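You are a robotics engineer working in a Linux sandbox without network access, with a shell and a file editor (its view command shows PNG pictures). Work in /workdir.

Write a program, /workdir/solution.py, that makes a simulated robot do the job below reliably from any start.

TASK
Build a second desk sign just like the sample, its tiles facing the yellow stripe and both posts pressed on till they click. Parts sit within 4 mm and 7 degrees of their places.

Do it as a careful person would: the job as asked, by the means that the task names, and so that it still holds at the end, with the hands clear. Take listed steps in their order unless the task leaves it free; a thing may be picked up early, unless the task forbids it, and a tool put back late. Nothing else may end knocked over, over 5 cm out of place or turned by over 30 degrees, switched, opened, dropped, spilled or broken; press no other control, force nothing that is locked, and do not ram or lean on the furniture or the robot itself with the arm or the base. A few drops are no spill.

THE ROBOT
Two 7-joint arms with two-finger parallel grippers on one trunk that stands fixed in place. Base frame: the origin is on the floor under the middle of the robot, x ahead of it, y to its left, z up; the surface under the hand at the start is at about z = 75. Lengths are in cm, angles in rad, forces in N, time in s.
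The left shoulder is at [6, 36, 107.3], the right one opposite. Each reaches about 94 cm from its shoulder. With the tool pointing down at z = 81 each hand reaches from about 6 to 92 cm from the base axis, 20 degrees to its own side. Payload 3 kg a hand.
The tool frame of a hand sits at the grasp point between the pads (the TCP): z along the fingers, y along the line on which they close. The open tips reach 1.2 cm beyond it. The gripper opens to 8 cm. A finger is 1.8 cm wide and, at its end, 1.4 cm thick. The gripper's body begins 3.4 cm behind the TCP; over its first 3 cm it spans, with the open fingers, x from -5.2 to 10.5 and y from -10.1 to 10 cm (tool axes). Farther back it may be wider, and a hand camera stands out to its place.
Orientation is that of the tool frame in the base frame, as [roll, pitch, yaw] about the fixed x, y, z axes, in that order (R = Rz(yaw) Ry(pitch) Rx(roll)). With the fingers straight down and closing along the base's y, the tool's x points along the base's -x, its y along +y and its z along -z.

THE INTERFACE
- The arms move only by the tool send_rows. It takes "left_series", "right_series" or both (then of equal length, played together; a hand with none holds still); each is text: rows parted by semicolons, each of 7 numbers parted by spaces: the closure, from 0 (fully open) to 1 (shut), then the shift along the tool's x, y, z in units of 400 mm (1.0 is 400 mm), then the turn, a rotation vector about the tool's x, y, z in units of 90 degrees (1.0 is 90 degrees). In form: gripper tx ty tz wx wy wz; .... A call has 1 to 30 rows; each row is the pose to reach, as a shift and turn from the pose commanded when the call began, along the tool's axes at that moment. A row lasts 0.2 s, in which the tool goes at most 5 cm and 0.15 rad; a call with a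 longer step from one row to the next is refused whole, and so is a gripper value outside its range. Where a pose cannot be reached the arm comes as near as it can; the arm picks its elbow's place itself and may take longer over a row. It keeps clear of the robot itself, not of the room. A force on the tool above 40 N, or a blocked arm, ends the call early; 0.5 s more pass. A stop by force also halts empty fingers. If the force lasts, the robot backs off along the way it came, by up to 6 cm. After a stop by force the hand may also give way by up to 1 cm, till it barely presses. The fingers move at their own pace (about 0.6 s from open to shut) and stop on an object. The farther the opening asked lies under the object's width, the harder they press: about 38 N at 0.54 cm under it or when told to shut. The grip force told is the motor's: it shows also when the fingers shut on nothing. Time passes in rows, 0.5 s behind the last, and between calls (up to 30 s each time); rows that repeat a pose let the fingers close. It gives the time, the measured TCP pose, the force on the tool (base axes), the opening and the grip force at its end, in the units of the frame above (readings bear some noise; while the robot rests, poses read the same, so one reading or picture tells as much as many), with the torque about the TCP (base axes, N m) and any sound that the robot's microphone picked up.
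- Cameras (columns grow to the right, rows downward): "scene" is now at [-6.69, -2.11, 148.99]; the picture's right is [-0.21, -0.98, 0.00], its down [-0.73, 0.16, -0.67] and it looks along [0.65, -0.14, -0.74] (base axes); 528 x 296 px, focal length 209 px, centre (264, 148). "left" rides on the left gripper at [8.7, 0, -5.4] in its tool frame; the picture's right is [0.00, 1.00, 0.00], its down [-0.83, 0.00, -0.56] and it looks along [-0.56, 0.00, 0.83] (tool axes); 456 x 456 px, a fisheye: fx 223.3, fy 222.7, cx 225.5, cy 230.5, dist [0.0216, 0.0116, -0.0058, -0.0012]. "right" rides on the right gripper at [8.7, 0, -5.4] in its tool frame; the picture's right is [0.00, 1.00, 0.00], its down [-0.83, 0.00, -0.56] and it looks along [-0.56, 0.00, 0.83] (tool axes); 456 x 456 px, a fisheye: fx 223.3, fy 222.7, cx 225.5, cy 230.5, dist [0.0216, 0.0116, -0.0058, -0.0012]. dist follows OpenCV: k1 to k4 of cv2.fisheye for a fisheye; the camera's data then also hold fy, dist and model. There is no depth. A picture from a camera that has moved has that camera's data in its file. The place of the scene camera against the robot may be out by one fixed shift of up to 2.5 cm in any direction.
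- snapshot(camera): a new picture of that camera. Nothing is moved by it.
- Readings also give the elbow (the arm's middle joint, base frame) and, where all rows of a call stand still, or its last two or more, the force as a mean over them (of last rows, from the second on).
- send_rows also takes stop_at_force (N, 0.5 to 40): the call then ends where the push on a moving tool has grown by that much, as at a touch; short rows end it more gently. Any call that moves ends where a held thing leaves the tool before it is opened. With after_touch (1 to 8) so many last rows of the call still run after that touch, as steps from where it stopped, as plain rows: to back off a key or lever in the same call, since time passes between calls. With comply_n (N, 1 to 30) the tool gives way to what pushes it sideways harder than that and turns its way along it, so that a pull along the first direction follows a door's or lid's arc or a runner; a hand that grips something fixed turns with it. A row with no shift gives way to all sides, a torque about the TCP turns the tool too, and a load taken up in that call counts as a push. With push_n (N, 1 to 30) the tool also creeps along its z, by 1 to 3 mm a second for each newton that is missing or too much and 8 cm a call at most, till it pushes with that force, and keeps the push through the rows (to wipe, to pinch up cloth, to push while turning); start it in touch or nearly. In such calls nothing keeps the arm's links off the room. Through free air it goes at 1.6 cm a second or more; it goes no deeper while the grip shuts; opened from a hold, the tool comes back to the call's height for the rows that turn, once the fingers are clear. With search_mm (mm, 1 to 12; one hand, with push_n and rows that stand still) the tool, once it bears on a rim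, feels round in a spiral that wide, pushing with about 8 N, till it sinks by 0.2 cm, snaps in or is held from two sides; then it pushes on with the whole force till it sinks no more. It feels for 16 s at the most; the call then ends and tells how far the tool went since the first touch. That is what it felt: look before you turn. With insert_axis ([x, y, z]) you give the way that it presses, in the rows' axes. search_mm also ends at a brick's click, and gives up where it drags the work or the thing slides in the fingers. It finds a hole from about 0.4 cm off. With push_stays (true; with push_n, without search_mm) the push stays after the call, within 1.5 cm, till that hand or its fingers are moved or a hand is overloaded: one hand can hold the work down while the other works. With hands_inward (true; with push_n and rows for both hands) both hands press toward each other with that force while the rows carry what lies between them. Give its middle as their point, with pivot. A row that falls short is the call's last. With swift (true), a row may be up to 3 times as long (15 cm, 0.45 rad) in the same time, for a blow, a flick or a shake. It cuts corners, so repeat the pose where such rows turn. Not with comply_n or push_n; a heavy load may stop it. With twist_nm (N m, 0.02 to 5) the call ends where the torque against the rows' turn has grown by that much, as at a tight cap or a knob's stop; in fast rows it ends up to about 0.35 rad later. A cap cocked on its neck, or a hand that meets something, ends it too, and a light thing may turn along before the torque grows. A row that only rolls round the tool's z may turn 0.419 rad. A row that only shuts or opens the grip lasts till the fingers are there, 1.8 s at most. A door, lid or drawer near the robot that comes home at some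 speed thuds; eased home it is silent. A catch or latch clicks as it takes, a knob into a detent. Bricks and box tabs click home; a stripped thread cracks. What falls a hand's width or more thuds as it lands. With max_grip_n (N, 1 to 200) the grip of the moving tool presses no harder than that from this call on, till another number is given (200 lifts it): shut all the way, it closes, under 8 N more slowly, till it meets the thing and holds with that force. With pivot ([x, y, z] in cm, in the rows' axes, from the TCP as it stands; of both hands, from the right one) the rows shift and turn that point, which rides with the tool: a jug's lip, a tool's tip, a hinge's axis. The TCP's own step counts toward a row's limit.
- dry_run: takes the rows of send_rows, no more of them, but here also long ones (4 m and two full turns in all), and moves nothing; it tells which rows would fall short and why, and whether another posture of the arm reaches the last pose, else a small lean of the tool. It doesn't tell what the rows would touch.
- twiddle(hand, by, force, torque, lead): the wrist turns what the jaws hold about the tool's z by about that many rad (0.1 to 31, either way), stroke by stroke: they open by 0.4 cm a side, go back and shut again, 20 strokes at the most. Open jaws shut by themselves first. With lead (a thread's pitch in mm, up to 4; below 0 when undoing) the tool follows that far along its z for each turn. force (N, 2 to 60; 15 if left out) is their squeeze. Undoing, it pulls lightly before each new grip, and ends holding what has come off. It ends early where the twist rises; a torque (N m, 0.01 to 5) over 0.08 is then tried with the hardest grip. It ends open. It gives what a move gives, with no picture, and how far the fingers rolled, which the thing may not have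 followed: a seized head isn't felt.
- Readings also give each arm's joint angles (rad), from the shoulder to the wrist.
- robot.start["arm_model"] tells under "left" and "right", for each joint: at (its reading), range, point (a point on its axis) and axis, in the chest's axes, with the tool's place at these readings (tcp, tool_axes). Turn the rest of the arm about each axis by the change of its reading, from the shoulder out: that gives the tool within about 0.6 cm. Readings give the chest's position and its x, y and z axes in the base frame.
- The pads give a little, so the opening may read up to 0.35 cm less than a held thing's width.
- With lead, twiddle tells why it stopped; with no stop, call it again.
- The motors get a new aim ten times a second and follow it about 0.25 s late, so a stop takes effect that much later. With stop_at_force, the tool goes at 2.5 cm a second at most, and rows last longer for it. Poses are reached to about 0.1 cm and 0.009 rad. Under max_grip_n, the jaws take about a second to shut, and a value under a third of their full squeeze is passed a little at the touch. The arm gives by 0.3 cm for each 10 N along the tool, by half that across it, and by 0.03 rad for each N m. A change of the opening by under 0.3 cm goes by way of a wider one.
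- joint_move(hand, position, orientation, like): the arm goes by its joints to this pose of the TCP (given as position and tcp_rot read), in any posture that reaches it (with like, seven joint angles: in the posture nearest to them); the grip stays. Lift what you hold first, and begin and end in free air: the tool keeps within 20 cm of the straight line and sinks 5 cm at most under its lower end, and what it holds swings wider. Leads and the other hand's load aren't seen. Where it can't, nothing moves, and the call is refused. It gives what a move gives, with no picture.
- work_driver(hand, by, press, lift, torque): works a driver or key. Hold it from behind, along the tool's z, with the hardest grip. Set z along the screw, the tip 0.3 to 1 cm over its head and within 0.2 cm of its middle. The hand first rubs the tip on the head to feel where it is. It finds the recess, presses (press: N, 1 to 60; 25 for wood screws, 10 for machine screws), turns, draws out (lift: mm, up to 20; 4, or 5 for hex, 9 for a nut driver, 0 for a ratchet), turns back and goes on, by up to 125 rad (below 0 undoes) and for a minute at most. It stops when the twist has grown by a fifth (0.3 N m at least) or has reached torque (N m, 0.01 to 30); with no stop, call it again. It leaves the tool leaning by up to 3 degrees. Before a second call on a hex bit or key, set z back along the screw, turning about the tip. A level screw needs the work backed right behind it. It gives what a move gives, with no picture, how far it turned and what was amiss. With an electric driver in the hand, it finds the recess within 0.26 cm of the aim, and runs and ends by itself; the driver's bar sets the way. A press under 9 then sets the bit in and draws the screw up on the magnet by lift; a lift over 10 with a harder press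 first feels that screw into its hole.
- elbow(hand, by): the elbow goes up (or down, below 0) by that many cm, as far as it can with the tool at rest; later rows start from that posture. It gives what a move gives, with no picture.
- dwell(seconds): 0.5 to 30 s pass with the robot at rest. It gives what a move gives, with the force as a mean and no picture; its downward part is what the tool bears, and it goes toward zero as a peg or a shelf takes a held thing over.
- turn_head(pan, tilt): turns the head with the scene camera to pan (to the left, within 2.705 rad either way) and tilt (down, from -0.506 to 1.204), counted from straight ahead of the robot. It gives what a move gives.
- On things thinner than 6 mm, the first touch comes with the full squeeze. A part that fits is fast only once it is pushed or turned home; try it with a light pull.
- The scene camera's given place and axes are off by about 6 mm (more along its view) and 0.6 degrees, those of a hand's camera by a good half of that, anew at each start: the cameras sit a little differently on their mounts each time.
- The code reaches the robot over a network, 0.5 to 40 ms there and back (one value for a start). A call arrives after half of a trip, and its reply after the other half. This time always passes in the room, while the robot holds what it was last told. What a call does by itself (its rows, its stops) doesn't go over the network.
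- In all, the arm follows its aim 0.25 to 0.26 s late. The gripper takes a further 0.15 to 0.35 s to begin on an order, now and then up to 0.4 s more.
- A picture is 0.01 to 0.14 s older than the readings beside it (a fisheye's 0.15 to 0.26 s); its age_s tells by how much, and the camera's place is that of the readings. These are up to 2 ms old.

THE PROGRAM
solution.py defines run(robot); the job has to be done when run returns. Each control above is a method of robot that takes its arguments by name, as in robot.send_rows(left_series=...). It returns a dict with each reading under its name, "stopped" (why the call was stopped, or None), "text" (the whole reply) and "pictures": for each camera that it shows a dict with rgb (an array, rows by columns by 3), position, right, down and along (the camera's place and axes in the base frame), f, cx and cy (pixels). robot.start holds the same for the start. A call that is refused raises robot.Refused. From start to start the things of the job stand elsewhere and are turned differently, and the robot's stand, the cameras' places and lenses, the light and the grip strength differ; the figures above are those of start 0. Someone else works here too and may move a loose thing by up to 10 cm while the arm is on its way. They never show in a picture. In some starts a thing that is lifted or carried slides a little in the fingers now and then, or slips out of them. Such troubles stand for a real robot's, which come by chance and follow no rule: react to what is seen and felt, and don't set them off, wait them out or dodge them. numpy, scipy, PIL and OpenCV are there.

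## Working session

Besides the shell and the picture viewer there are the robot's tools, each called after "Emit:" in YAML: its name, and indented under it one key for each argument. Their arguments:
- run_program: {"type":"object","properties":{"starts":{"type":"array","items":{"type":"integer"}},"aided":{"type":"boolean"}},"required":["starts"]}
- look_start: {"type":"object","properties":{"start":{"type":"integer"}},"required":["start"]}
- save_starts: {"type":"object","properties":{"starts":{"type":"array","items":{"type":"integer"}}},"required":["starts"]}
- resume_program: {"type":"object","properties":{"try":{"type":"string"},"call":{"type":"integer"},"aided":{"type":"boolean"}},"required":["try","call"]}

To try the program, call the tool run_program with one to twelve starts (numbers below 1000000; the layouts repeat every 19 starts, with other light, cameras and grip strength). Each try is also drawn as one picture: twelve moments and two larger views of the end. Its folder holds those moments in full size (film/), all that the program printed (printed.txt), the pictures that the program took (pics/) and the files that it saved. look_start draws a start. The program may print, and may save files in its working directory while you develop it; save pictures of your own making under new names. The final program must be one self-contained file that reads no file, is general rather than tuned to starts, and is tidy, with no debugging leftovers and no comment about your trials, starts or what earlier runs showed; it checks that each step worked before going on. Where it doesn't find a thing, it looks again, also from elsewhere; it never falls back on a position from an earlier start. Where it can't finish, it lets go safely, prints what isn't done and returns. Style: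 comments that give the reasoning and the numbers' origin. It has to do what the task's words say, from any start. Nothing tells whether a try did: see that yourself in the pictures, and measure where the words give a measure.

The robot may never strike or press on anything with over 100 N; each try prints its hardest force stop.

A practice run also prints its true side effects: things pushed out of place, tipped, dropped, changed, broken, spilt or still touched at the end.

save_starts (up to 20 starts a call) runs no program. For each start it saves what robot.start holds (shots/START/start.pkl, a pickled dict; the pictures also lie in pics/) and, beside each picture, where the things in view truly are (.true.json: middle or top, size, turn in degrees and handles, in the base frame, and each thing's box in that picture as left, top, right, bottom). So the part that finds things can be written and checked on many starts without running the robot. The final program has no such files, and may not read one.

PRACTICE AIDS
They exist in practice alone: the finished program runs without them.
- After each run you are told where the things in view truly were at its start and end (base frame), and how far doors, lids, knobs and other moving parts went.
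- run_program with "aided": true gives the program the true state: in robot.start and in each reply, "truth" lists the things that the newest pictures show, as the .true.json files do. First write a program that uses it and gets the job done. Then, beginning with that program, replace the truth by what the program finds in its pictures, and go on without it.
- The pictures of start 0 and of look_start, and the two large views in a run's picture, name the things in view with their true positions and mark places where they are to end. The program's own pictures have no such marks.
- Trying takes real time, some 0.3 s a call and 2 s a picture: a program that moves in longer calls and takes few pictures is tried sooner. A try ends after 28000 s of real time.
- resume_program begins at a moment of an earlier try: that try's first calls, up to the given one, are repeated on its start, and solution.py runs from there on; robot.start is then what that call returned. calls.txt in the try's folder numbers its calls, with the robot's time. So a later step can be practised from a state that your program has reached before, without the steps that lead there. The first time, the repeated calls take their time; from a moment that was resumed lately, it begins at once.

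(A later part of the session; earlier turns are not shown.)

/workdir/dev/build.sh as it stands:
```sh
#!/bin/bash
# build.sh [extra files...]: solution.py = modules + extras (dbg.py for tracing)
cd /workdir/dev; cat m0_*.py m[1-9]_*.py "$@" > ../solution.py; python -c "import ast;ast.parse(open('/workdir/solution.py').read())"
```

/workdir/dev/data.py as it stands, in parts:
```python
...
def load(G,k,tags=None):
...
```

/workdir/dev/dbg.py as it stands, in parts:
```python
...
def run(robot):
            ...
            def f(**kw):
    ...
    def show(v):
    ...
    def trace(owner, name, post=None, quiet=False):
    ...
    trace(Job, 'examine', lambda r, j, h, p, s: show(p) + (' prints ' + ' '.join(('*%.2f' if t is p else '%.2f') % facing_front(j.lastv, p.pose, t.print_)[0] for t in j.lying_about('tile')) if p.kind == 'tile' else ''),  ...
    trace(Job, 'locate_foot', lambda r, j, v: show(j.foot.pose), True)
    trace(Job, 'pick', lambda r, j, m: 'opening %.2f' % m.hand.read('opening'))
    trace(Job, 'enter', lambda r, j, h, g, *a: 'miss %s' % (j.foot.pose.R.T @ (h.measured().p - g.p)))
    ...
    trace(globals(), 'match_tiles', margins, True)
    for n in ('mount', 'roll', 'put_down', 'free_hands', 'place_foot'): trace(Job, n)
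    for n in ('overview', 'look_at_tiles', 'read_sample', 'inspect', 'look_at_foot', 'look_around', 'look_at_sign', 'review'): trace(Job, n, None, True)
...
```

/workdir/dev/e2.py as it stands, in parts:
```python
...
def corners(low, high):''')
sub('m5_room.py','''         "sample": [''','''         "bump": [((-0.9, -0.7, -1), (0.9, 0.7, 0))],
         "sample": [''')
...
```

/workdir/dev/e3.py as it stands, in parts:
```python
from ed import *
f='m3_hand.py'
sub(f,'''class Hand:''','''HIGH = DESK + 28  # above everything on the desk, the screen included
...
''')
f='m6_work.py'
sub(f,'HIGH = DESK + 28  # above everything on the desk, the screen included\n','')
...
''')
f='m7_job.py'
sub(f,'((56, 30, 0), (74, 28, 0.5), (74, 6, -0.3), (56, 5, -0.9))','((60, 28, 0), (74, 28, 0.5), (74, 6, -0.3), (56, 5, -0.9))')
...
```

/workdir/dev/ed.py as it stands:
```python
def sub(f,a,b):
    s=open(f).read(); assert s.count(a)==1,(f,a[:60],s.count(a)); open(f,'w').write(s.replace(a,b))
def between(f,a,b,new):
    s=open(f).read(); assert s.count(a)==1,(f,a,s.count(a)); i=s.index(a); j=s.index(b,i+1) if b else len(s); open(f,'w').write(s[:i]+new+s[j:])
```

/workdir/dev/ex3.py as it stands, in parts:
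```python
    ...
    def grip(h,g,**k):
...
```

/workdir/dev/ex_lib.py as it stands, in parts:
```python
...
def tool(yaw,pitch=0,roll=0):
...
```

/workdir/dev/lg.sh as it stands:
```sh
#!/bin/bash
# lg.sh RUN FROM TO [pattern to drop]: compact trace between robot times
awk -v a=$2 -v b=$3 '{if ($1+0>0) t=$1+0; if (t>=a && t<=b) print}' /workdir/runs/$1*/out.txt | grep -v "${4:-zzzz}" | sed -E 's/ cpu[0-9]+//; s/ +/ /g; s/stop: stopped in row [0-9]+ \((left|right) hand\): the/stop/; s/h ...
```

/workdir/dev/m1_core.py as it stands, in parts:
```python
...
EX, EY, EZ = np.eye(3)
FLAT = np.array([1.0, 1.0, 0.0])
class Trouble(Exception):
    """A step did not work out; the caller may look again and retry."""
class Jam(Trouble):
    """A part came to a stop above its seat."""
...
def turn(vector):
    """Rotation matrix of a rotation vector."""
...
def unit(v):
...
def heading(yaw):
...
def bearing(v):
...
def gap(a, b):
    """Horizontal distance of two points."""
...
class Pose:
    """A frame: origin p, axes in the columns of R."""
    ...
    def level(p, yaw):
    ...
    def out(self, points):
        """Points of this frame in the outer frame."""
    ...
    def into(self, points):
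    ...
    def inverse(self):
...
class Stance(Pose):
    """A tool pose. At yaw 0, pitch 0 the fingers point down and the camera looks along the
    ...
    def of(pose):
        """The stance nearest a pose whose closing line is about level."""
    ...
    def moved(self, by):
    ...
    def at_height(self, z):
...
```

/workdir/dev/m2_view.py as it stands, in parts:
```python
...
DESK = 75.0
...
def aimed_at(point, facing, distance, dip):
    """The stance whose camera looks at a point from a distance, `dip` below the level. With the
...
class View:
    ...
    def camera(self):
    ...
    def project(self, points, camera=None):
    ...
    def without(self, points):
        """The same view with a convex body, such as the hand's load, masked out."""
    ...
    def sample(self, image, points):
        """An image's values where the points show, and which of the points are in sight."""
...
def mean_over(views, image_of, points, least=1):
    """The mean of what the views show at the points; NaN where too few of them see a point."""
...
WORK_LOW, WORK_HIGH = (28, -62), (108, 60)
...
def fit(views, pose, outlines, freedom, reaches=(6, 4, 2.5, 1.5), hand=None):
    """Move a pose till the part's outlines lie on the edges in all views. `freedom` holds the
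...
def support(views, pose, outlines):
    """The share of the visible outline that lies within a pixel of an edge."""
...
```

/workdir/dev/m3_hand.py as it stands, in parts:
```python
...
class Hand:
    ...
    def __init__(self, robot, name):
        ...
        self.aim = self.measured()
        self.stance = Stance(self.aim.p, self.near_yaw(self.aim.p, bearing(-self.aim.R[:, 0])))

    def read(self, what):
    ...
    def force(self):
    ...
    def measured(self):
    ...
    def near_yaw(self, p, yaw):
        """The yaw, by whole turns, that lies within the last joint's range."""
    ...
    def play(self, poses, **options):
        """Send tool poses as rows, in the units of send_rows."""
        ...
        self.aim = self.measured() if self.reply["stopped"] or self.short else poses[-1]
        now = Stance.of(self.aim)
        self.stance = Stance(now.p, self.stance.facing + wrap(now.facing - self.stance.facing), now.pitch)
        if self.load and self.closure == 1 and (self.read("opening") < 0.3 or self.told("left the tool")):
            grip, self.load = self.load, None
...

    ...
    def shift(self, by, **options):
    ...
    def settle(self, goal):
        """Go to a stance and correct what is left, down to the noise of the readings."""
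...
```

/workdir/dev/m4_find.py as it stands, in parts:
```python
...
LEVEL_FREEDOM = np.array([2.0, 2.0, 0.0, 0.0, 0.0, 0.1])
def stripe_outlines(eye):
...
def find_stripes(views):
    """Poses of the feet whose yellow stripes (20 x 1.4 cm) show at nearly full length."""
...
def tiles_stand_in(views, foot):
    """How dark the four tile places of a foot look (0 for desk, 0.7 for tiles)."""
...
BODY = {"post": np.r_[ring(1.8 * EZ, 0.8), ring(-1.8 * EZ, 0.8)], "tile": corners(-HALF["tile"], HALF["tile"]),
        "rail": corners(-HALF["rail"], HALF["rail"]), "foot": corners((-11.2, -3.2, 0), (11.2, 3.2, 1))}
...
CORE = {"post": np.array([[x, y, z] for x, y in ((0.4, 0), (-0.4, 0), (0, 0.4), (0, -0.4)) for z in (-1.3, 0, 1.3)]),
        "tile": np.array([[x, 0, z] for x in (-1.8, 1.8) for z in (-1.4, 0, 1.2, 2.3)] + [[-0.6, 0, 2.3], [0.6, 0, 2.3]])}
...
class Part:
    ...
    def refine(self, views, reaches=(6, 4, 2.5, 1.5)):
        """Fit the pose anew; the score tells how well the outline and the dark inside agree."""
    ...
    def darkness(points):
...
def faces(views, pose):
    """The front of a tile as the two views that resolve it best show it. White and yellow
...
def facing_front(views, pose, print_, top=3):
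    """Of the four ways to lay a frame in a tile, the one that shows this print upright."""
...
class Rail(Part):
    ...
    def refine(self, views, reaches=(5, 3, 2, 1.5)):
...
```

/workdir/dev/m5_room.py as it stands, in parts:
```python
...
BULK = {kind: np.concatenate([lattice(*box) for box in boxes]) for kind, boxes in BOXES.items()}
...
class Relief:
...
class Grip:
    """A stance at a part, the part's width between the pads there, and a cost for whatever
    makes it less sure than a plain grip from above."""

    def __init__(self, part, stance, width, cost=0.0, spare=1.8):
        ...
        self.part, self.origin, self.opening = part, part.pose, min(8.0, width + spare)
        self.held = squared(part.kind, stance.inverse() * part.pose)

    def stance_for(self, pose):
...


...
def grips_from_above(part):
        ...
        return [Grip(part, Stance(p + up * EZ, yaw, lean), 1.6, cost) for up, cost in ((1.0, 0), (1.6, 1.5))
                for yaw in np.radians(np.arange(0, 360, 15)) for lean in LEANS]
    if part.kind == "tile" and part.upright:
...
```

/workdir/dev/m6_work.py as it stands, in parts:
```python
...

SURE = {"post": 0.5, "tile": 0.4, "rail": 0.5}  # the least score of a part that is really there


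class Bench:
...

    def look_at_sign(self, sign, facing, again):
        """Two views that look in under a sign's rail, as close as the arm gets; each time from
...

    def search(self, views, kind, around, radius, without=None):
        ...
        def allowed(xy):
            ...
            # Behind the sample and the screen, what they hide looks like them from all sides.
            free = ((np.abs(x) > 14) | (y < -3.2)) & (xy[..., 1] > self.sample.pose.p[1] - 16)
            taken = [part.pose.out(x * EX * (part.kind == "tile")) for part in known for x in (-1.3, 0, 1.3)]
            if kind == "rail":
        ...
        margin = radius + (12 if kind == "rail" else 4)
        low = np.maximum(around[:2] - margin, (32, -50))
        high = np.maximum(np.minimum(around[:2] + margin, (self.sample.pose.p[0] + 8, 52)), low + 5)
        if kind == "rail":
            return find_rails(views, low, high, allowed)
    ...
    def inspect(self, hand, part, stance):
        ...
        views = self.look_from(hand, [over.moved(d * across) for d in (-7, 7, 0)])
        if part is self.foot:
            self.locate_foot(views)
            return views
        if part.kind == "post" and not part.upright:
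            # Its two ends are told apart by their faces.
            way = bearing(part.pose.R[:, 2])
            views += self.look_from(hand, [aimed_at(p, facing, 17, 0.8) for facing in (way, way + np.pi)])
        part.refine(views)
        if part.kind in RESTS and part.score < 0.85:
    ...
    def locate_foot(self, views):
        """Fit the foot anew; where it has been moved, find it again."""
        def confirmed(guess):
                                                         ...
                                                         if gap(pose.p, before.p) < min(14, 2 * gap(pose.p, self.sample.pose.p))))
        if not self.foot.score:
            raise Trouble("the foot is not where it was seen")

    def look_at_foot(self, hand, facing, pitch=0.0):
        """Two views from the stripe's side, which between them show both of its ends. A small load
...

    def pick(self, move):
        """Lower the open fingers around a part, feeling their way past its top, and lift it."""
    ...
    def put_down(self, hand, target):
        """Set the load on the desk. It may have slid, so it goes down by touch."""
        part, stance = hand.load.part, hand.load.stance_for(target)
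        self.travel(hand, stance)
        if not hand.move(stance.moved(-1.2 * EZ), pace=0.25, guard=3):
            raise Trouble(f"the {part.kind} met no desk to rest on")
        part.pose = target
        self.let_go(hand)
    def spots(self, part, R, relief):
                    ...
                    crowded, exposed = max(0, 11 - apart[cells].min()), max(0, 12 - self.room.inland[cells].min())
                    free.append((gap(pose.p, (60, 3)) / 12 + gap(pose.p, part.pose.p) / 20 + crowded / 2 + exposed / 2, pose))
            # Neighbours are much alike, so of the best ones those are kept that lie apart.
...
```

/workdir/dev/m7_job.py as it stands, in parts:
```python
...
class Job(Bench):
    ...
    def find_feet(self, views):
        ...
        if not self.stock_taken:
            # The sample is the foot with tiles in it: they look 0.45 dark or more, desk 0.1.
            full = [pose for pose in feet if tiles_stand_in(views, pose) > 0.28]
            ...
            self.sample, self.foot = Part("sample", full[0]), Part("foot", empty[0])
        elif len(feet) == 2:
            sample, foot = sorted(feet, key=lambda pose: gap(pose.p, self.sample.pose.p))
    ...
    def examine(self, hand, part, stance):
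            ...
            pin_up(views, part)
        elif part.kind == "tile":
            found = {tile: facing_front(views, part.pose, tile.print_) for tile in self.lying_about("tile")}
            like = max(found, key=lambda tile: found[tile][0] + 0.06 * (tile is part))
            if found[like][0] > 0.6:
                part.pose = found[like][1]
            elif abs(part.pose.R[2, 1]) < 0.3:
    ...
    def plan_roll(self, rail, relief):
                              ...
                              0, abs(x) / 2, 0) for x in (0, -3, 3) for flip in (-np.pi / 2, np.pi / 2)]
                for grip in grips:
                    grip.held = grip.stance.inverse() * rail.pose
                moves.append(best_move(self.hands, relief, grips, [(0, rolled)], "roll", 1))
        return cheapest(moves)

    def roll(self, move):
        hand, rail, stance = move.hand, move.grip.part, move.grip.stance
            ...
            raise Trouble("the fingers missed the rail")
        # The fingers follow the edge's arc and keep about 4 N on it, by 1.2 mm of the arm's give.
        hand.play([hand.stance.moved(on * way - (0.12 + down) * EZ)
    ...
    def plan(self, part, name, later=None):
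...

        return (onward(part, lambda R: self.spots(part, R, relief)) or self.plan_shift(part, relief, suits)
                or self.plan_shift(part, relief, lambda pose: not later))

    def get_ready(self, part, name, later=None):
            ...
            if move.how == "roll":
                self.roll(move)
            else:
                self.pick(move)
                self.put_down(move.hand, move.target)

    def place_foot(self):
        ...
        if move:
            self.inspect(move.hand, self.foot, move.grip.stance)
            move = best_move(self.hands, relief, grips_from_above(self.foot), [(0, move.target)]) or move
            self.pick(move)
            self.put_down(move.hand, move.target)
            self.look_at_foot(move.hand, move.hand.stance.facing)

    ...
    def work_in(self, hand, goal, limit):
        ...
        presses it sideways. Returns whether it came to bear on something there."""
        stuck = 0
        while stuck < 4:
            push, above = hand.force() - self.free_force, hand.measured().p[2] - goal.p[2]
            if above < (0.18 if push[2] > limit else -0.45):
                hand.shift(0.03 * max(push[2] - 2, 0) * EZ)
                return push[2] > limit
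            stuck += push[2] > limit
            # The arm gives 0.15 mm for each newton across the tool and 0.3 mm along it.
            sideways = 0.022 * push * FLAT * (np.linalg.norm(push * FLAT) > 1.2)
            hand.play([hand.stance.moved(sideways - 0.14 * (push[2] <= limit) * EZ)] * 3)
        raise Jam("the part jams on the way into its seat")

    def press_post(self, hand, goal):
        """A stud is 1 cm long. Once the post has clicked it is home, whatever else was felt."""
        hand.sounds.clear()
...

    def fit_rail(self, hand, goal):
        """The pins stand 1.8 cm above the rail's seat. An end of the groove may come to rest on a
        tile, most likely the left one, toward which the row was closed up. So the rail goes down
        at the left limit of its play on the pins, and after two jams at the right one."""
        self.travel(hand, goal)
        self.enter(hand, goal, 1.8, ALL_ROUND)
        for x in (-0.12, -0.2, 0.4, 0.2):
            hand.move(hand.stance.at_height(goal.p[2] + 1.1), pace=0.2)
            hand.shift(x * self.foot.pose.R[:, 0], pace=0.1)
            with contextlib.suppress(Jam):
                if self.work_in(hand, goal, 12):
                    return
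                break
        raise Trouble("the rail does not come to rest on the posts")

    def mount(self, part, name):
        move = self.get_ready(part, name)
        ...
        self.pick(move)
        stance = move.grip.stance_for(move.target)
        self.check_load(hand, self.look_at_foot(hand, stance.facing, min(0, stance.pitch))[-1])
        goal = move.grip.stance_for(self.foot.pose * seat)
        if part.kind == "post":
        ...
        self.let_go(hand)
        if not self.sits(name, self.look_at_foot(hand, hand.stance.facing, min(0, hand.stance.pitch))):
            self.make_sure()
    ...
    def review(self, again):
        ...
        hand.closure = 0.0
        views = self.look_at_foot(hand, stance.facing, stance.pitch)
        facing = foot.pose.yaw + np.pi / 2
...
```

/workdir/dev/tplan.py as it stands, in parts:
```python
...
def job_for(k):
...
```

```bash
cd /workdir/dev; D='^ *tile\|^ *post\|^ *sample\|^ *foot\|^ *rail\|work_in\|enter\|end_off\|place_f\|free_h\|sits'; W=200 ./lg.sh 017_start106 610 745 "$D" | head -12; echo; W=200 ./lg.sh 017_start112 570 760 "$D" | head -14; echo;  python3 tt.py 017_start99 017_start105 017_start110 | awk '{print}' | cut -c1-120; python3 wi.py 017_start99 655 700 | awk 'NR%2' | cut -c1-100
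```

```text
 626.0 = examine rail@[66.35 -11.66 76.46] y90 up[-0.07 -0.01 1.] s0.79
 626.0 pick Move(mount right S[66.36 -13.65 77.43] y-269 p-0.17 w2.2 o4.0 -> S[57.43 -2.28 82.43] y-252 p-0.24 c2.9)
 638.3 = pick opening 2.19
 643.1 !! TROUBLE the foot is not where it was seen
 643.1 put_down right P[70. 2.5 75.8] y78.3
 661.3 survey 3
 699.4 = locate_foot P[56.8 -0.28 75.] y108.4
 712.9 = survey 
 712.9 mount rail@[70. 2.5 75.8] y78 up[-0. -0. 1.] s0.79 rail
 722.7 = examine rail@[69.97 2.64 75.8] y79 up[-0. -0. 1.] s0.79
 722.7 pick Move(mount right S[69.58 0.68 76.63] y79 p-0.17 w2.2 o4.0 -> S[57.43 -2.18 82.43] y-252 p-0.17 c3.0)
 737.0 = pick opening 2.16

 574.5 = locate_foot P[69.76 -4.47 75.] y-127.2
 574.5 mount rail@[65.23 -42.4 76.41] y138 up[0.06 -0.02 1.] s0.93 rail
 590.2 = examine rail@[65.27 -42.45 76.44] y138 up[0.06 -0.03 1.] s0.85
 590.2 pick Move(mount right S[65.27 -42.45 77.14] y-42 p0.00 w2.2 o4.0 -> S[69.73 -4.51 82.3] y53 p-0.06 c2.0)
 600.6 !! TROUBLE the fingers did not close on the rail as they should
 607.1 survey 1
 647.2 = locate_foot P[69.79 -4.49 75.] y-127.0
 673.5 = search rail r16: rail@[56.37 -42.37 75.8] y124 up[-0. -0. 1.] s0.30 | rail@[55.51 -41.1 75.8] y124 up[-0. -0. 1.] s0.27
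 673.5 = search rail r100: rail@[88.44 -35.97 75.91] y113 up[0.03 -0. 1.] s0.27 | rail@[55.49 -41.08 75.8] y124 up[-0. -0. 1.] s0.27
 673.5 = survey 
 697.0 survey 2
 736.8 = locate_foot P[69.81 -4.51 75.] y-127.0

/017_start99
  309 -6.75/3.80/0.0
  390 -6.75/3.80/0.0 -2.33/3.80/0.0
  548 -6.75/3.80/0.0 -2.33/3.80/0.0 2.19/3.80/0.0
  616 -6.75/3.80/0.0 -2.33/3.80/0.0 2.06/3.80/0.0 6.71/3.80/0.0
  866 -6.75/3.80/0.0 -2.33/3.80/0.0 0.00/6.60/0.0 2.10/3.80/0.0 6.62/3.80/0.0
017_start105
  477 -6.72/3.80/0.0
  548 -6.79/3.80/0.0 -2.12/3.80/0.0
  614 -6.79/3.80/0.0 -2.26/3.80/0.0 2.26/3.80/0.0
  684 -6.79/3.80/0.0 -2.33/3.80/0.0 2.12/3.80/0.0 6.58/3.80/0.0
  864 -6.72/3.80/0.0 -2.26/3.80/0.0 0.07/6.60/0.0 2.12/3.80/0.0 6.65/3.80/0.0
017_start110
  457 -6.73/3.80/0.0
  631 -6.73/3.80/0.0 -2.11/3.80/0.0
  810 -6.73/3.80/0.0 -2.21/3.80/0.0 2.30/3.80/0.0
  1000 -6.73/3.80/0.0 -2.31/3.80/0.0 2.10/3.80/0.0 6.82/3.80/0.0
  1190 -6.62/3.80/0.0 -2.21/3.80/0.0 0.00/6.60/0.0 2.10/3.80/0.0 6.72/3.80/0.0
660 enter [ 0.20  0.07 10.20] [-0.20  0.40 -1.20] [ 0.03  0.04 -0.01] yaw 0.39 2.17 
662 enter [ 0.24 -0.02  9.60] [-0.10 -0.70 -1.40] [0.02 0.03 0.02] yaw -0.07 2.17 
665 enter [0.22 0.06 8.69] [-0.80  0.40 -1.50] [-0.03  0.01 -0.02] yaw -0.01 2.17 
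670 work_ [0.05 0.03 8.20] [0.10 0.50 1.30] [ 0.02 -0.27  0.02] yaw 0.10 2.17 
672 work_ [ 0.12 -0.02  8.05] [-0.60 -0.90  3.00] [ 0.01 -0.30  0.03] yaw 0.10 2.17 
674 work_ [ 0.11 -0.07  8.04] [-0.40  0.10  9.50] [ 0.01 -0.30  0.04] yaw 0.10 2.17 
676 work_ [ 0.04 -0.06  8.03] [-0.40  0.50 12.20] [ 0.07 -0.31  0.08] yaw 0.22 2.17 
679 work_ [ 0.04 -0.01  8.03] [-0.30  0.10 10.40] [ 0.00 -0.24  0.00] yaw 0.10 2.17 
685 work_ [0.01 0.06 8.29] [ 1.40 -3.60 -0.20] [-0.08 -0.07  0.14] yaw 0.33 2.17 
687 work_ [0.01 0.02 8.03] [3.50 0.80 1.10] [ 0.00 -0.26  0.04] yaw 0.22 2.17 
690 work_ [0.03 0.00 7.87] [-0.70  0.80  2.40] [ 0.03 -0.34 -0.01] yaw 0.10 2.17 
692 work_ [0.03 0.00 7.68] [ 0.20 -0.00  5.20] [ 0.02 -0.36 -0.01] yaw 0.10 2.17 
694 work_ [ 0.02 -0.02  7.67] [ 1.00  1.40 10.70] [ 0.04 -0.27 -0.06] yaw -0.01 2.17 
696 work_ [0.02 0.02 7.67] [ 1.10 -0.20  9.90] [-0.01 -0.29  0.05] yaw 0.16 2.17 
698 work_ [0.02 0.02 7.67] [ 0.90 -0.30 10.00] [ 0.02 -0.30  0.05] yaw 0.16 2.17 
```

```bash
cd /workdir/dev; cat > t44.py <<'E'
exec(open('/workdir/dev/t30.py').read())
from show import *
np.set_printoptions(precision=2,suppress=True)
ims=[]
for run,a,b in (('017_start106',639,644),('017_start110',1020,1028)):
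    V=loadf(run,lambda l:a<l['t']<=b,2); f=V[0].truth['sign foot'][0]; foot=Pose.level([*f['centre'][:2],75],np.radians(f['yaw'])); r=V[0].truth['top rail'][0]
    for v in V:
        r=v.truth['top rail'][0]; rp=Pose.level(r['centre'],np.radians(r['yaw'])); w=v.without(rp.out(BULK['rail']))
        pose=fit([w],foot,stripe_outlines,LEVEL_FREEDOM)
        print(run,v.t,foot.into(v.tool.p),foot.into(v.camera.p),[round(support([w],pose,lambda e:stripe_outlines(e)[i:i+1]),2) for i in(0,1)])
        im=np.clip(v.raw*1.3*(0.6+0.4*w.free[...,None]),0,255).astype(np.uint8).copy()
        for o in stripe_outlines(foot.into(v.camera.p)):
            for u in v.project(foot.out(o.points)): cv2.circle(im,tuple(int(round(a)) for a in u),0,(255,0,0),-1)
        ims.append(im[::-1,::-1])
V=loadf('017_start106',lambda l:l['t']<37,8); f=V[-1].truth['sign foot'][0]; print(f,V[-1].truth['sample sign'])
for p in find_stripes(V): print(p.p,np.degrees(p.yaw),tiles_stand_in(V,p))
V=loadf('017_start95',lambda l:l['t']>970,3)
ims+=[np.clip(v.raw*1.3,0,255).astype(np.uint8)[::-1,::-1] for v in V[:2]]
sheet(ims,3,'/tmp/a.png')
E
python3 t44.py; ls ../runs/017_start95/film; python3 -c "
import pickle,numpy as np
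for k,st,r in pickle.load(open('/workdir/runs/017_start95/track.pkl','rb')):
    if 990<r.get('time_s',0)<1016 and 'right_position' in r: print('%.0f'%r['time_s'],st,np.round(r['right_position'],1),np.round(r['right_contact_force'],0),r['right_opening'],r.get('heard'))"
```

```text
017_start106 641.4 [-4.07 -7.64 12.04] [-13.64  -7.94  14.93] [np.float64(0.0), np.float64(0.0)]
017_start106 643.1 [ 4.07 -7.3  12.  ] [-5.49 -7.63 14.93] [np.float64(0.6), np.float64(0.0)]
017_start110 1026.3 [ 3.91 -7.33 12.11] [-5.91 -7.72 16.04] [np.float64(0.92), np.float64(0.0)]
017_start110 1027.9 [-4.13 -7.45 12.04] [-13.95  -7.84  15.97] [np.float64(0.65), np.float64(0.25)]
{'name': 'sign foot', 'centre': [56.8, -0.3, 76.5], 'size': [22.4, 6.4, 3.0], 'yaw': 108.0, 'tilt': 0, 'foot_top_z': [75.0, 78.0]} [{'name': 'sample sign', 'centre': [79.7, -35.4, 80.2], 'size': [22.4, 6.4, 10.4], 'yaw': -81.0, 'tilt': 0, 'foot_top_z': [75.0, 85.4]}]
[56.86 -0.34 75.  ] 108.23300874909356 0.2535992489920722
[ 79.55 -35.27  75.  ] -81.64172108603172 0.5447558115394611
00_0s.png
01_40s.png
02_71s.png
03_135s.png
04_191s.png
05_245s.png
06_347s.png
07_431s.png
08_592s.png
09_815s.png
10_905s.png
11_1028s.png
992 pick [53.6 -0.1 78.5] [-0.  0.  1.] 2.56 None
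993 pick [53.6 -0.1 78.5] [ 0.  1. -0.] 2.56 None
994 pick [53.6 -0.1 78.5] [1. 0. 0.] 2.56 None
995 pick [53.6 -0.1 78.5] [-0.  0. -0.] 0.77 None
996 pick [53.7 -0.2 80. ] [-1. -1.  0.] 0.77 None
998 put_down [53.9 -0.2 90.1] [-0. -0.  1.] 0.67 None
1003 put_down [ 70.1 -18.7  89.9] [-0. -0.  0.] 0.67 None
1004 put_down [ 70.2 -18.6  81.9] [ 1.  1. -0.] 0.67 None
1008 put_down [ 70.2 -18.7  78.3] [0. 0. 2.] 0.67 None
1010 free_hands [ 70.1 -18.8  82. ] [0. 0. 0.] 0.67 None
1011 put_down [ 67.5 -18.7  81.9] [-1.  0. -0.] 0.67 None
1015 put_down [ 67.6 -18.8  78.2] [-0.  0.  1.] 0.67 None
```

View /tmp/a.png

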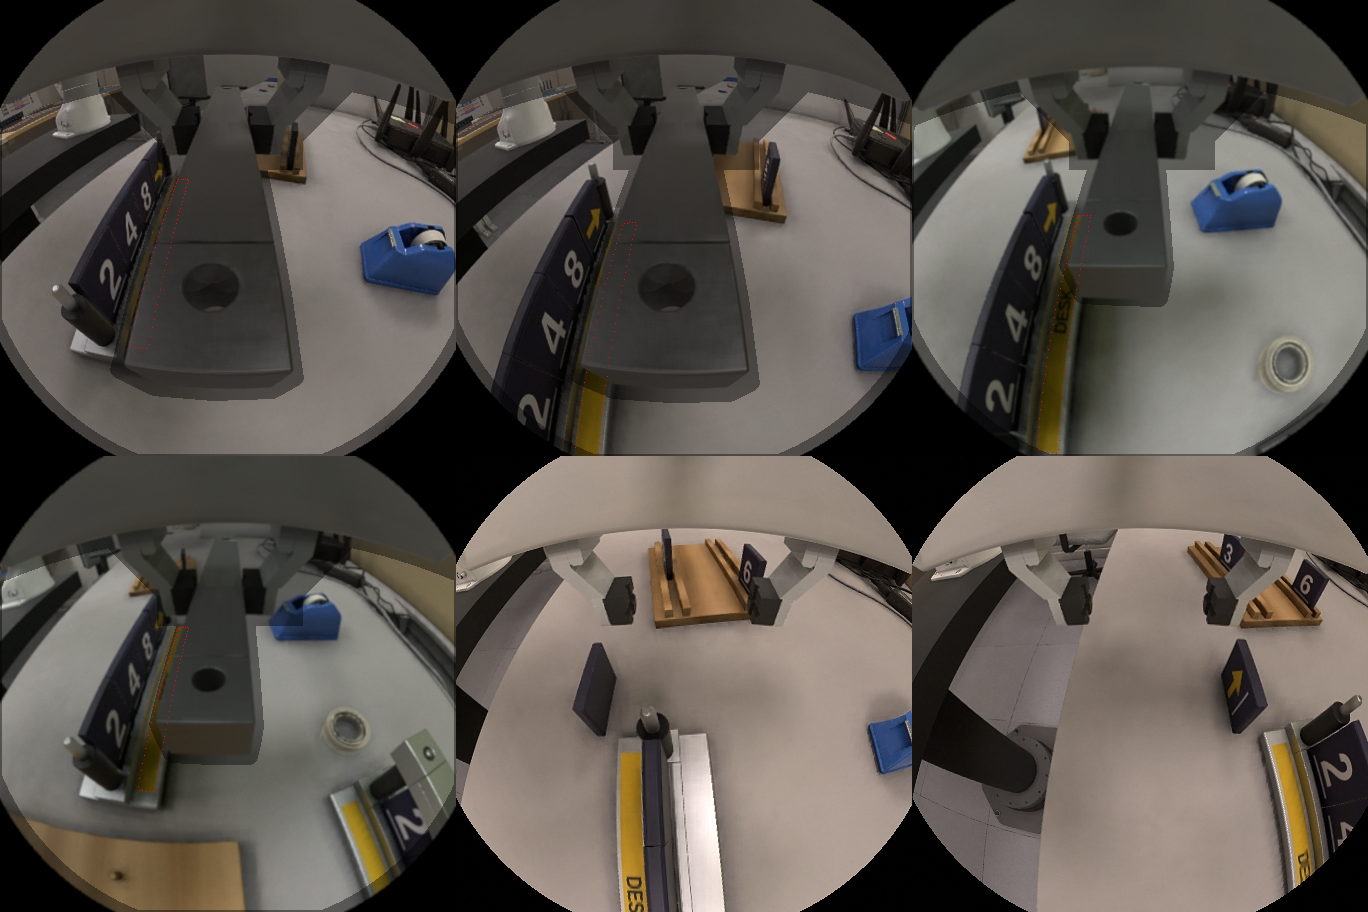

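```bash
cd /workdir/dev; cat > e4.py <<'E'
from ed import *
# foot finding
between('m7_job.py','''            # The sample is the foot with tiles''','''        elif len(feet) == 2:''','''            # The sample is the foot with tiles in it. They look 0.45 dark or more, desk 0.1 and floor 0.3.
            dark = [tiles_stand_in(views, pose) for pose in feet]
            if len(feet) < 2 or np.ptp(dark) < 0.12:
                raise Trouble("the sample and the foot are not both in sight")
            self.sample, self.foot = Part("sample", feet[np.argmax(dark)]), Part("foot", feet[np.argmin(dark)])
''')
sub('m6_work.py','''        if not self.foot.score:
            raise Trouble("the foot is not where it was seen")
''','''        return self.foot.score
''')
sub('m6_work.py','''        """Fit the foot anew; where it has been moved, find it again."""''','''        """Fit the foot anew; where it has been moved, find it again. Returns whether that worked."""''')
between('m6_work.py','''    def look_at_foot''','''    def pick''','''    def look_at_foot(self, hand, stance):
        """Two views from the stripe's side, which between them show both of its ends, with the hand
        turned as in a stance. A small load stays close to the foot, where there is sure to be desk
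        under it; the rail would hide the stripe from there."""
        load = hand.load
        aside, high = (7.5, 12) if not load else (10, 10.5) if load.part.kind == "rail" else (4.5, 12)
        for y in (-aside, -aside - 4):
            places = sorted((self.foot.pose.out([x, y, high]) for x in (-4, 4)), key=lambda p: gap(p, hand.stance.p))
            views = self.look_from(hand, [Stance(p, stance.facing, min(0, stance.pitch)) for p in places])
            if self.locate_foot([view.without(view.tool.out(load.held.out(BULK[load.part.kind]))) if load else view for view in views]):
                return views
        raise Trouble("the foot is not where it was seen")

''')
sub('m6_work.py','''        if part is self.foot:
            self.locate_foot(views)
            return views
''','')
sub('m7_job.py','''            self.inspect(move.hand, self.foot, move.grip.stance)
''','''            self.look_at_foot(move.hand, move.grip.stance)
''')
sub('m7_job.py','self.look_at_foot(move.hand, move.hand.stance.facing)','self.look_at_foot(move.hand, move.hand.stance)')
sub('m7_job.py','''        stance = move.grip.stance_for(move.target)
        self.check_load(hand, self.look_at_foot(hand, stance.facing, min(0, stance.pitch))[-1])
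''','''        self.check_load(hand, self.look_at_foot(hand, move.grip.stance_for(move.target))[-1])
''')
sub('m7_job.py','self.look_at_foot(hand, hand.stance.facing, min(0, hand.stance.pitch))','self.look_at_foot(hand, hand.stance)')
sub('m7_job.py','self.look_at_foot(hand, stance.facing, stance.pitch)','self.look_at_foot(hand, stance)')
# put down
sub('m6_work.py','''        """Set the load on the desk. It may have slid, so it goes down by touch."""''','''        """Set the load on the desk. It may have slid either way, so it goes down by touch."""''')
sub('m6_work.py','''        if not hand.move(stance.moved(-1.2 * EZ), pace=0.25, guard=3):
            raise Trouble(f"the {part.kind} met no desk to rest on")
''','''        if not hand.move(stance.at_height(DESK), pace=0.25, guard=3):
            raise Trouble(f"the {part.kind} met no desk to rest on")
''')
# search region
sub('m6_work.py','''            free = ((np.abs(x) > 14) | (y < -3.2)) & (xy[..., 1] > self.sample.pose.p[1] - 16)
''','''            past = self.sample.pose.p[:2] - xy
            free = ((np.abs(x) > 14) | (y < -3.2)) & ((past[..., 1] < 16) | (past[..., 0] > 18) & (kind == "rail" or bool(without)))
''')
sub('m6_work.py','''        low = np.maximum(around[:2] - margin, (32, -50))
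        high = np.maximum(np.minimum(around[:2] + margin, (self.sample.pose.p[0] + 8, 52)), low + 5)
''','''        low = np.maximum(around[:2] - margin, WORK_LOW)
        high = np.maximum(np.minimum(around[:2] + margin, (self.sample.pose.p[0] + 8, WORK_HIGH[1])), low + 5)
''')
# rail
between('m7_job.py','''    def fit_rail''','''    def mount''','''    def fit_rail(self, hand, goal):
        """The pins stand 1.8 cm above the rail's seat. Where an end of the groove comes to rest on
        a tile, the rail slides from side to side within its play on the pins: one end drops past
        its tile, and then pushes the row along till the other one does. The left comes first, as
        the row was closed up toward it."""
        self.travel(hand, goal)
        self.enter(hand, goal, 1.8, ALL_ROUND)
        for x in (-0.05, -0.2, 0.35, -0.35, 0.4, -0.4):
            hand.shift(x * self.foot.pose.R[:, 0], pace=0.1)
            with contextlib.suppress(Jam):
                if self.work_in(hand, goal, 12):
                    return
                break
        raise Trouble("the rail does not come to rest on the posts")

''')
between('m7_job.py','''        stuck = 0
''','''    def press_post''','''        stuck = 0
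        while True:
            push, above = hand.force() - self.free_force, hand.measured().p[2] - goal.p[2]
            stuck += push[2] > limit
            # The arm gives 0.15 mm for each newton across the tool and 0.3 mm along it.
            if above < (0.18 if push[2] > limit else -0.45) or stuck > 3:
                hand.shift(0.03 * max(push[2] - 3, 0) * EZ)
                if above >= 0.18:
                    raise Jam("the part jams on the way into its seat")
                return push[2] > limit
            sideways = 0.022 * push * FLAT * (np.linalg.norm(push * FLAT) > 1.2)
            hand.play([hand.stance.moved(sideways - 0.14 * (push[2] <= limit) * EZ)] * 3)

''')
# drag
sub('m5_room.py','''        self.held = squared(part.kind, stance.inverse() * part.pose)
''','''        self.held = squared(part.kind, stance.inverse() * part.pose) if width else stance.inverse() * part.pose
''')
sub('m5_room.py','''    makes it less sure than a plain grip from above."""''','''    makes it less sure than a plain grip from above. With no width, shut fingers just touch it."""''')
sub('m5_room.py','''                for yaw in np.radians(np.arange(0, 360, 15)) for lean in LEANS]''','''                for yaw in np.radians(np.arange(0, 360, 15)) for lean in LEANS + (-0.6,)]''')
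sub('m7_job.py','''                for grip in grips:
                    grip.held = grip.stance.inverse() * rail.pose
''','')
between('m7_job.py','''    def roll(self''','''        # The fingers follow''','''    def plan_drag(self, part, relief):
        """Where open fingers can't get round a part, shut ones press on it and draw it into the open."""
        p, top = part.pose.p, part.pose.out(BODY[part.kind])[:, 2].max()
        grips = [Grip(part, Stance(part.pose.out(x * EX), yaw, lean).at_height(top + tip_depth(lean)), 0, abs(x) / 2, 0)
                 for x in ((0, -4, 4, -8, 8) if part.kind == "rail" else (0,))
                 for yaw in np.radians(np.arange(0, 360, 30)) for lean in (0, -0.33, 0.33, -0.6, 0.6)]
        targets = [Pose(p + d * heading(yaw), part.pose.R) for d in (3, 5, 8) for yaw in np.radians(np.arange(0, 360, 30))]
        targets = [(gap(pose.p, MIDDLE) / 2, pose) for pose in targets if relief.bare(part.kind, pose)
                   and relief.lift(Pose((p + pose.p) / 2, pose.R).out(BULK[part.kind]), 2) < 0.3]
        return best_move(self.hands, relief, grips, sorted(targets, key=first), "drag")

    def touch(self, hand, grip):
        hand.closure = 1.0
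        self.travel(hand, grip.stance)
        hand.settle(grip.stance.moved(0.8 * EZ))
        if not hand.move(grip.stance.moved(-0.5 * EZ), pace=0.1, guard=2):
            raise Trouble(f"the fingers missed the {grip.part.kind}")

    def drag(self, move):
        hand, part = move.hand, move.grip.part
        self.touch(hand, move.grip)
        hand.shift(-0.1 * EZ)
        hand.shift(move.target.p - part.pose.p, pace=0.6)
        hand.shift(3 * EZ, pace=1.0)
        part.pose = move.target

    def roll(self, move):
        hand, rail = move.hand, move.grip.part
        way = unit(move.target.p - rail.pose.p)
        self.touch(hand, move.grip)
''')
sub('m7_job.py','''        return (onward(part, lambda R: self.spots(part, R, relief)) or self.plan_shift(part, relief, suits)
                or self.plan_shift(part, relief, lambda pose: not later))
''','''        move = onward(part, lambda R: self.spots(part, R, relief)) or self.plan_shift(part, relief, suits)
        if move:
            return move
        move = self.plan_shift(part, relief, lambda pose: True)
        return self.plan_drag(part, relief) if move is None else None if later else move
''')
sub('m7_job.py','''                self.roll(move)
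''','''                self.roll(move)
            elif move.how == "drag":
                self.drag(move)
''')
sub('m6_work.py','gap(pose.p, (60, 3))','gap(pose.p, MIDDLE)')
sub('m6_work.py','''  # the least score of a part that is really there
''','''  # the least score of a part that is really there
MIDDLE = (60, 3)                                # where both hands work with ease
''')
sub('dbg.py',"'mount', 'roll',","'mount', 'roll', 'drag',")
sub('dbg.py',"lambda r, j, v: show(j.foot.pose), True)\n    trace(Job, 'pick'","lambda r, j, v: show(j.foot.pose) + ('' if r else ' NOT FOUND'), True)\n    trace(Job, 'pick'")
E
python3 e4.py; ./build.sh dbg.py; W=220 ./lg.sh 017_start110 280 304 | tail -4; grep -n "143\.\|14[0-9]\." ../runs/017_start96/calls.txt | head -5 | cut -c1-100; grep -n " 60[01]\." ../runs/017_start112/calls.txt | cut -c1-80; cat tplan.py | head -30
```

```text
 293.5 mount tile[tile 1]@[50.75 16.36 79.] y-84 up[0. 0. 1.] s0.79 tile 1
 303.7 = search tile r2.5: tile@[50.73 16.4 79.] y96 up[0. 0. 1.] s0.59
 303.7 !! TROUBLE what was taken for a tile bears no print
 303.7 free_hands
62:62 140.8 s send_rows
63:63 141.9 s send_rows
64:64 143.2 s send_rows
65:65 145.6 s send_rows
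66:66 147.3 s send_rows
399:399 600.6 s send_rows
exec(open('/workdir/dev/data.py').read()); exec(src(1,2,3,4,5,6,7))
LYING_POST=RESTS['post'][2:]
class RB: start=START
def job_for(k):
    V=loadc(k,['survey','cal']); foot,sample,rail,posts,tiles=true_parts(k,V); j=Job(RB)
    j.foot,j.sample,j.loose=foot,sample,posts+tiles+[rail]
    for i,t in enumerate(tiles[:4]): t.seat='tile %d'%(i+1)
    j.room=Room(V,sample.pose,j.parts()); return j
def sh(m): return 'None' if not m else '%s %s %s p%.2f off%.0f c%.1f'%(m.grip.part.kind,m.how,m.hand.name[0],m.grip.stance.pitch,gap(m.grip.stance.p,m.grip.part.pose.p),m.cost)
if __name__=='__main__':
  for k in map(int,sys.argv[1:]):
    j=job_for(k); t=time.time(); o=[]
    j.examine=j.inspect=j.look_at_foot=lambda *a:None
    def pick(m): o.append(sh(m)); m.grip.part.pose=m.target
    j.pick=pick; j.put_down=lambda *a:None
    def roll(m):
        o.append(sh(m)); r=m.grip.part; way=unit(m.target.p-r.pose.p); r.pose=Pose(r.pose.p*FLAT+.9*way+75.8*EZ,turn(np.pi/2*np.cross(EZ,way))@r.pose.R)
    j.roll=roll
    def mount(p,n):
        m=j.get_ready(p,n)
        if not m or m.cost>4.5: o.append(n+': '+sh(m))
        j.loose.remove(p); j.mounted[n]=Part(p.kind,Pose(SEATS[n]))
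    j.mount=mount; j.review=lambda *a:None; j.build()
    print(k,' | '.join(o),'%.0fs'%(time.time()-t),flush=True)
```

```bash
cd /workdir/dev; cat > t45.py <<'E'
exec(open('/workdir/dev/t30.py').read())
from show import *
np.set_printoptions(precision=2,suppress=True)
V=loadf('017_start110',lambda l:294<l['t']<304,3)
p=Pose.level([50.75,16.36,79],np.radians(-84))
for v in V: print(v.t,v.tool.p,v.camera.p,v.raw[v.free>0].mean(0)/v.rgb[v.free>0].mean(0), np.nan_to_num(mean_over([v],lambda v:v.black,p.out(CORE['tile']))).mean(), support([v],p,Part('tile',p).outlines), [f.std() for f in faces([v],p)])
q=Part('tile',p).refine(V); print(q.pose.p,q.score)
sheet([np.clip(v.rgb*170,0,255).astype(np.uint8)[::-1,::-1] for v in V],3,'/tmp/a.png')
E
python3 t45.py
```

```text
299.7 [57.83 17.02 86.75] [56.81  8.31 92.63] [117.3  110.59 105.05] 1.0 0.5142857142857142 []
301.9 [43.68 15.65 86.44] [40.08  7.68 92.34] [119.51 112.89 106.57] 0.8 0.782608695652174 []
303.7 [50.86 16.48 86.58] [49.87  7.75 92.42] [126.1  118.92 112.61] 1.0 0.6285714285714286 []
[50.74 16.4  79.  ] 0.5806451612903226
```

View /tmp/a.png

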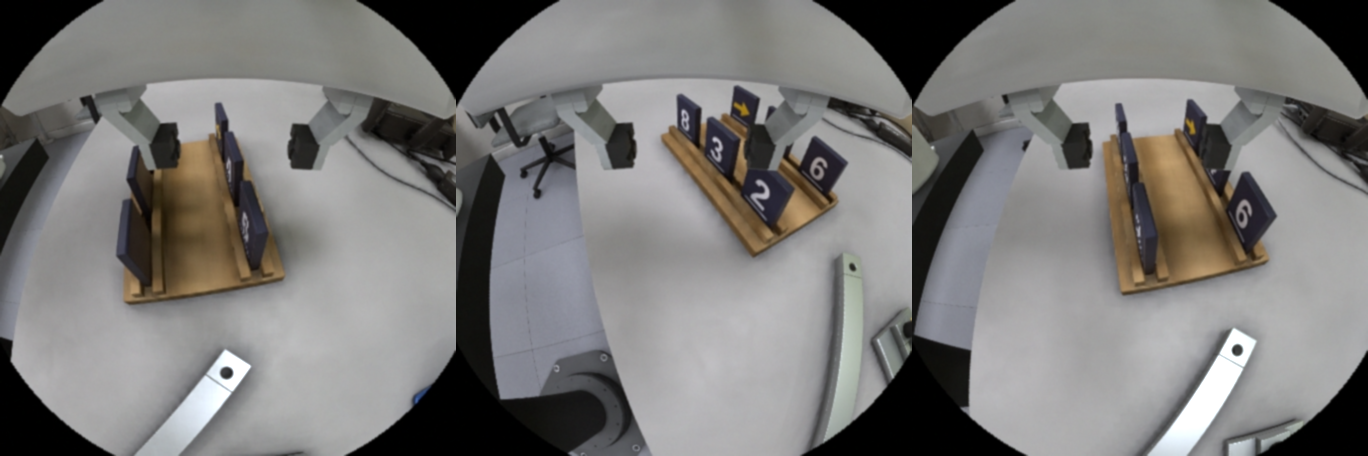

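```bash
cd /workdir/dev; cat > e4.py <<'E'
from ed import *
sub('m7_job.py','''        elif part.kind == "tile":
            found = {''','''        elif part.kind == "tile":
            if abs(part.pose.R[2, 1]) < 0.7 and facing_front(views, part.pose, part.print_)[0] < 0.8:
                # A finger may have hidden the print.
                views += self.look_both_ways(hand, part.pose.p, part.pose.R[:, 1])
            found = {''')
sub('m6_work.py','''            way = bearing(part.pose.R[:, 2])
            views += self.look_from(hand, [aimed_at(p, facing, 17, 0.8) for facing in (way, way + np.pi)])
''','''            views += self.look_both_ways(hand, p, part.pose.R[:, 2])
''')
sub('m6_work.py','''    def look_at_sign''','''    def look_both_ways(self, hand, point, line):
        return self.look_from(hand, [aimed_at(point, bearing(way), 17, 0.8) for way in (line, -line)])

    def look_at_sign''')
E
python3 e4.py; ./build.sh dbg.py; cat > t46.py <<'E'
exec(open('tplan.py').read().split("if __name__")[0]); exec(open('t30.py').read().split('\n',1)[1])
np.set_printoptions(precision=2,suppress=True)
V=loadf('017_start112',lambda l:607<l['t']<674,16); j=Job(RB); T=V[-1].truth
lv=lambda n:Pose.level([*T[n][0]['centre'][:2],75],np.radians(T[n][0]['yaw']))
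j.foot,j.sample=Part('foot',lv('sign foot')),Part('sample',lv('sample sign')); r=Rail(Pose([65.2,-42.4,76]))
for rad in(16,100): print([(q.pose.p,round(q.score,2)) for q in j.search(V,'rail',r.pose.p,rad,r)[:2]])
del V
j=job_for(1); r=j.lying_about('rail')[0]; r.pose=Pose([85.85,-14.8,76.1],turn(np.radians(4)*EZ)@r.pose.R)
for i in range(4):
    t=time.time(); m=j.plan(r,'rail'); print(sh(m),m and (m.grip.stance.p,np.degrees(m.grip.stance.facing),m.target.p),'%.0fs'%(time.time()-t))
    if not m or m.how in('roll','mount'): break
    r.pose=m.target
E
python3 t46.py
```

```text
[(array([ 58.38, -45.36,  75.8 ]), np.float64(0.82)), (array([ 58.39, -45.36,  75.8 ]), np.float64(0.82))]
[(array([ 58.39, -45.36,  75.8 ]), np.float64(0.82)), (array([ 58.39, -45.36,  75.8 ]), np.float64(0.82))]
rail drag r p-0.33 off0 c15.0 (array([ 85.85, -14.8 ,  78.63]), np.float64(0.0), array([81.85, -7.87, 76.1 ])) 1s
rail put r p-0.33 off1 c7.4 (array([82.01, -8.86, 77.33]), np.float64(-260.71085679238786), array([67.5,  0. , 76.1])) 1s
rail roll l p0.00 off3 c2.5 (array([66.22, -3.18, 78.4 ]), np.float64(-140.71085679238786), array([68.77, -1.55, 76.1 ])) 0s
```

Emit:
resume_program:
  try: "017_start96"
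  call: 64
  aided: true

```text
start 96: the program ran to its end; ended at 143 s after 4 calls; force stops 0; side effects: sg rail is still touched; picture: runs/018_start96/film.png
truly, at the start (base frame, cm): sign foot middle [62.6, 8.3, 76.5], turned -161.0 degrees; number eight tile middle [67.2, 36.2, 79.0], turned -88.0 degrees; number two tile middle [67.6, 23.0, 79.0], turned -88.0 degrees; arrow tile middle [75.6, 36.5, 79.0], turned -88.0 degrees; number four tile middle [75.8, 29.9, 79.0], turned -88.0 degrees; top rail middle [82.5, -21.0, 76.1], turned -85.0 degrees; sign post middle [84.1, 5.0, 77.7], turned -26.0 degrees; sign post middle [71.5, -3.6, 77.7], turned -95.0 degrees; number three tile middle [67.4, 29.6, 79.0], turned -88.0 degrees; tile holder middle [71.6, 29.7, 76.1], turned -88.0 degrees; number six tile middle [76.0, 23.3, 79.0], turned -88.0 degrees; post holder middle [68.5, -20.0, 76.0], turned -90.0 degrees
truly, at the end (base frame, cm): sign foot middle [62.6, 8.3, 76.5], turned -161.0 degrees; number eight tile middle [67.2, 36.2, 79.0], turned -88.0 degrees; number two tile middle [67.6, 23.0, 79.0], turned -88.0 degrees; arrow tile middle [75.6, 36.5, 79.0], turned -88.0 degrees; number four tile middle [75.8, 29.9, 79.0], turned -88.0 degrees; top rail middle [85.9, -14.8, 76.1], turned -81.0 degrees; sign post middle [84.1, 5.0, 77.7], turned -26.0 degrees; sign post middle [71.5, -3.6, 77.7], turned -95.0 degrees; sample sign middle [92.5, -23.9, 80.2], turned -106.0 degrees; clear tape roll middle [90.1, -7.2, 75.6], turned -90.0 degrees; post holder middle [68.5, -20.0, 76.0], turned -90.0 degrees; empty tape core middle [92.2, 8.3, 78.7], turned 100.0 degrees; tape dispenser middle [91.2, 8.7, 77.6],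 turned -90.0 degrees; tape spindle middle [92.2, 8.7, 78.7], turned 90.0 degrees; number three tile middle [67.4, 29.6, 79.0], turned -88.0 degrees; tile holder middle [71.6, 29.7, 76.1], turned -88.0 degrees
truly, parts that move: front right aerial turns from 0 (shut) to -75 (open) degrees: -16.2 at the start, -16.2 to -16.2 on the way, -16.2 at the end; stapler arm turns from 0 (shut) to 9 (open) degrees: -0 at the start, -0 to -0 on the way, -0 at the end
EXCEPTION Looking again: row 1 steps farther than a row can; nothing moved.
EXCEPTION Looking again: row 1 steps farther than a row can; nothing moved.
EXCEPTION Looking again: row 1 steps farther than a row can; nothing moved.
EXCEPTION Looking again: row 1 steps farther than a row can; nothing moved.
EXCEPTION EXCEPTION
EXCEPTION ^^^^^^^^^^^^^^^^^^^^^^^^^^^^^^
RuntimeError: repeats: Looking again: row 1 steps farther than a row can; nothing moved.
```

```bash
cd /workdir/dev; head -24 ../runs/018_start96/out.txt | cut -c1-160
```

```text
   0.0  free_hands
   0.0  !! EXCEPTION Traceback (most recent call last):
  File "solution.py", line 1912, in run
    job.free_hands()
    ~~~~~~~~~~~~~~^^
  File "solution.py", line 1971, in g
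    try: r = f(*a, **k)
             ~^^^^^^^^^
  File "solution.py", line 1903, in free_hands
    hand.move(above if hand.reaches(above, 0) else hand.within_reach(above) or above, pace=2)
    ~~~~~~~~~^^^^^^^^^^^^^^^^^^^^^^^^^^^^^^^^^^^^^^^^^^^^^^^^^^^^^^^^^^^^^^^^^^^^^^^^^^^^^^^^
  File "solution.py", line 506, in move
    self.play(part, **({"stop_at_force": guard} if guard else {}))
    ~~~~~~~~~^^^^^^^^^^^^^^^^^^^^^^^^^^^^^^^^^^^^^^^^^^^^^^^^^^^^^
  File "solution.py", line 474, in play
    self.reply = self.robot.send_rows(**{f"{self.name}_series": ";".join(rows)}, **options)
                 ~~~~~~~~~~~~~~~~~~~~^^^^^^^^^^^^^^^^^^^^^^^^^^^^^^^^^^^^^^^^^^^^^^^^^^^^^^
  File "solution.py", line 1941, in f
    r = getattr(robot, k)(**kw); now[0] = r.get('time_s', now[0])
           ~~~~~~~~~~~~^^
```

```bash
cd /workdir/dev; cat > e4.py <<'E'
from ed import *
sub('m3_hand.py','''        self.stance = Stance(self.aim.p, self.near_yaw(self.aim.p, bearing(-self.aim.R[:, 0])))
''','''        now = Stance.of(self.aim)
        self.stance = Stance(now.p, self.near_yaw(now.p, now.facing), now.pitch)
''')
E
python3 e4.py; ./build.sh dbg.py
```

```text
(no output)
```

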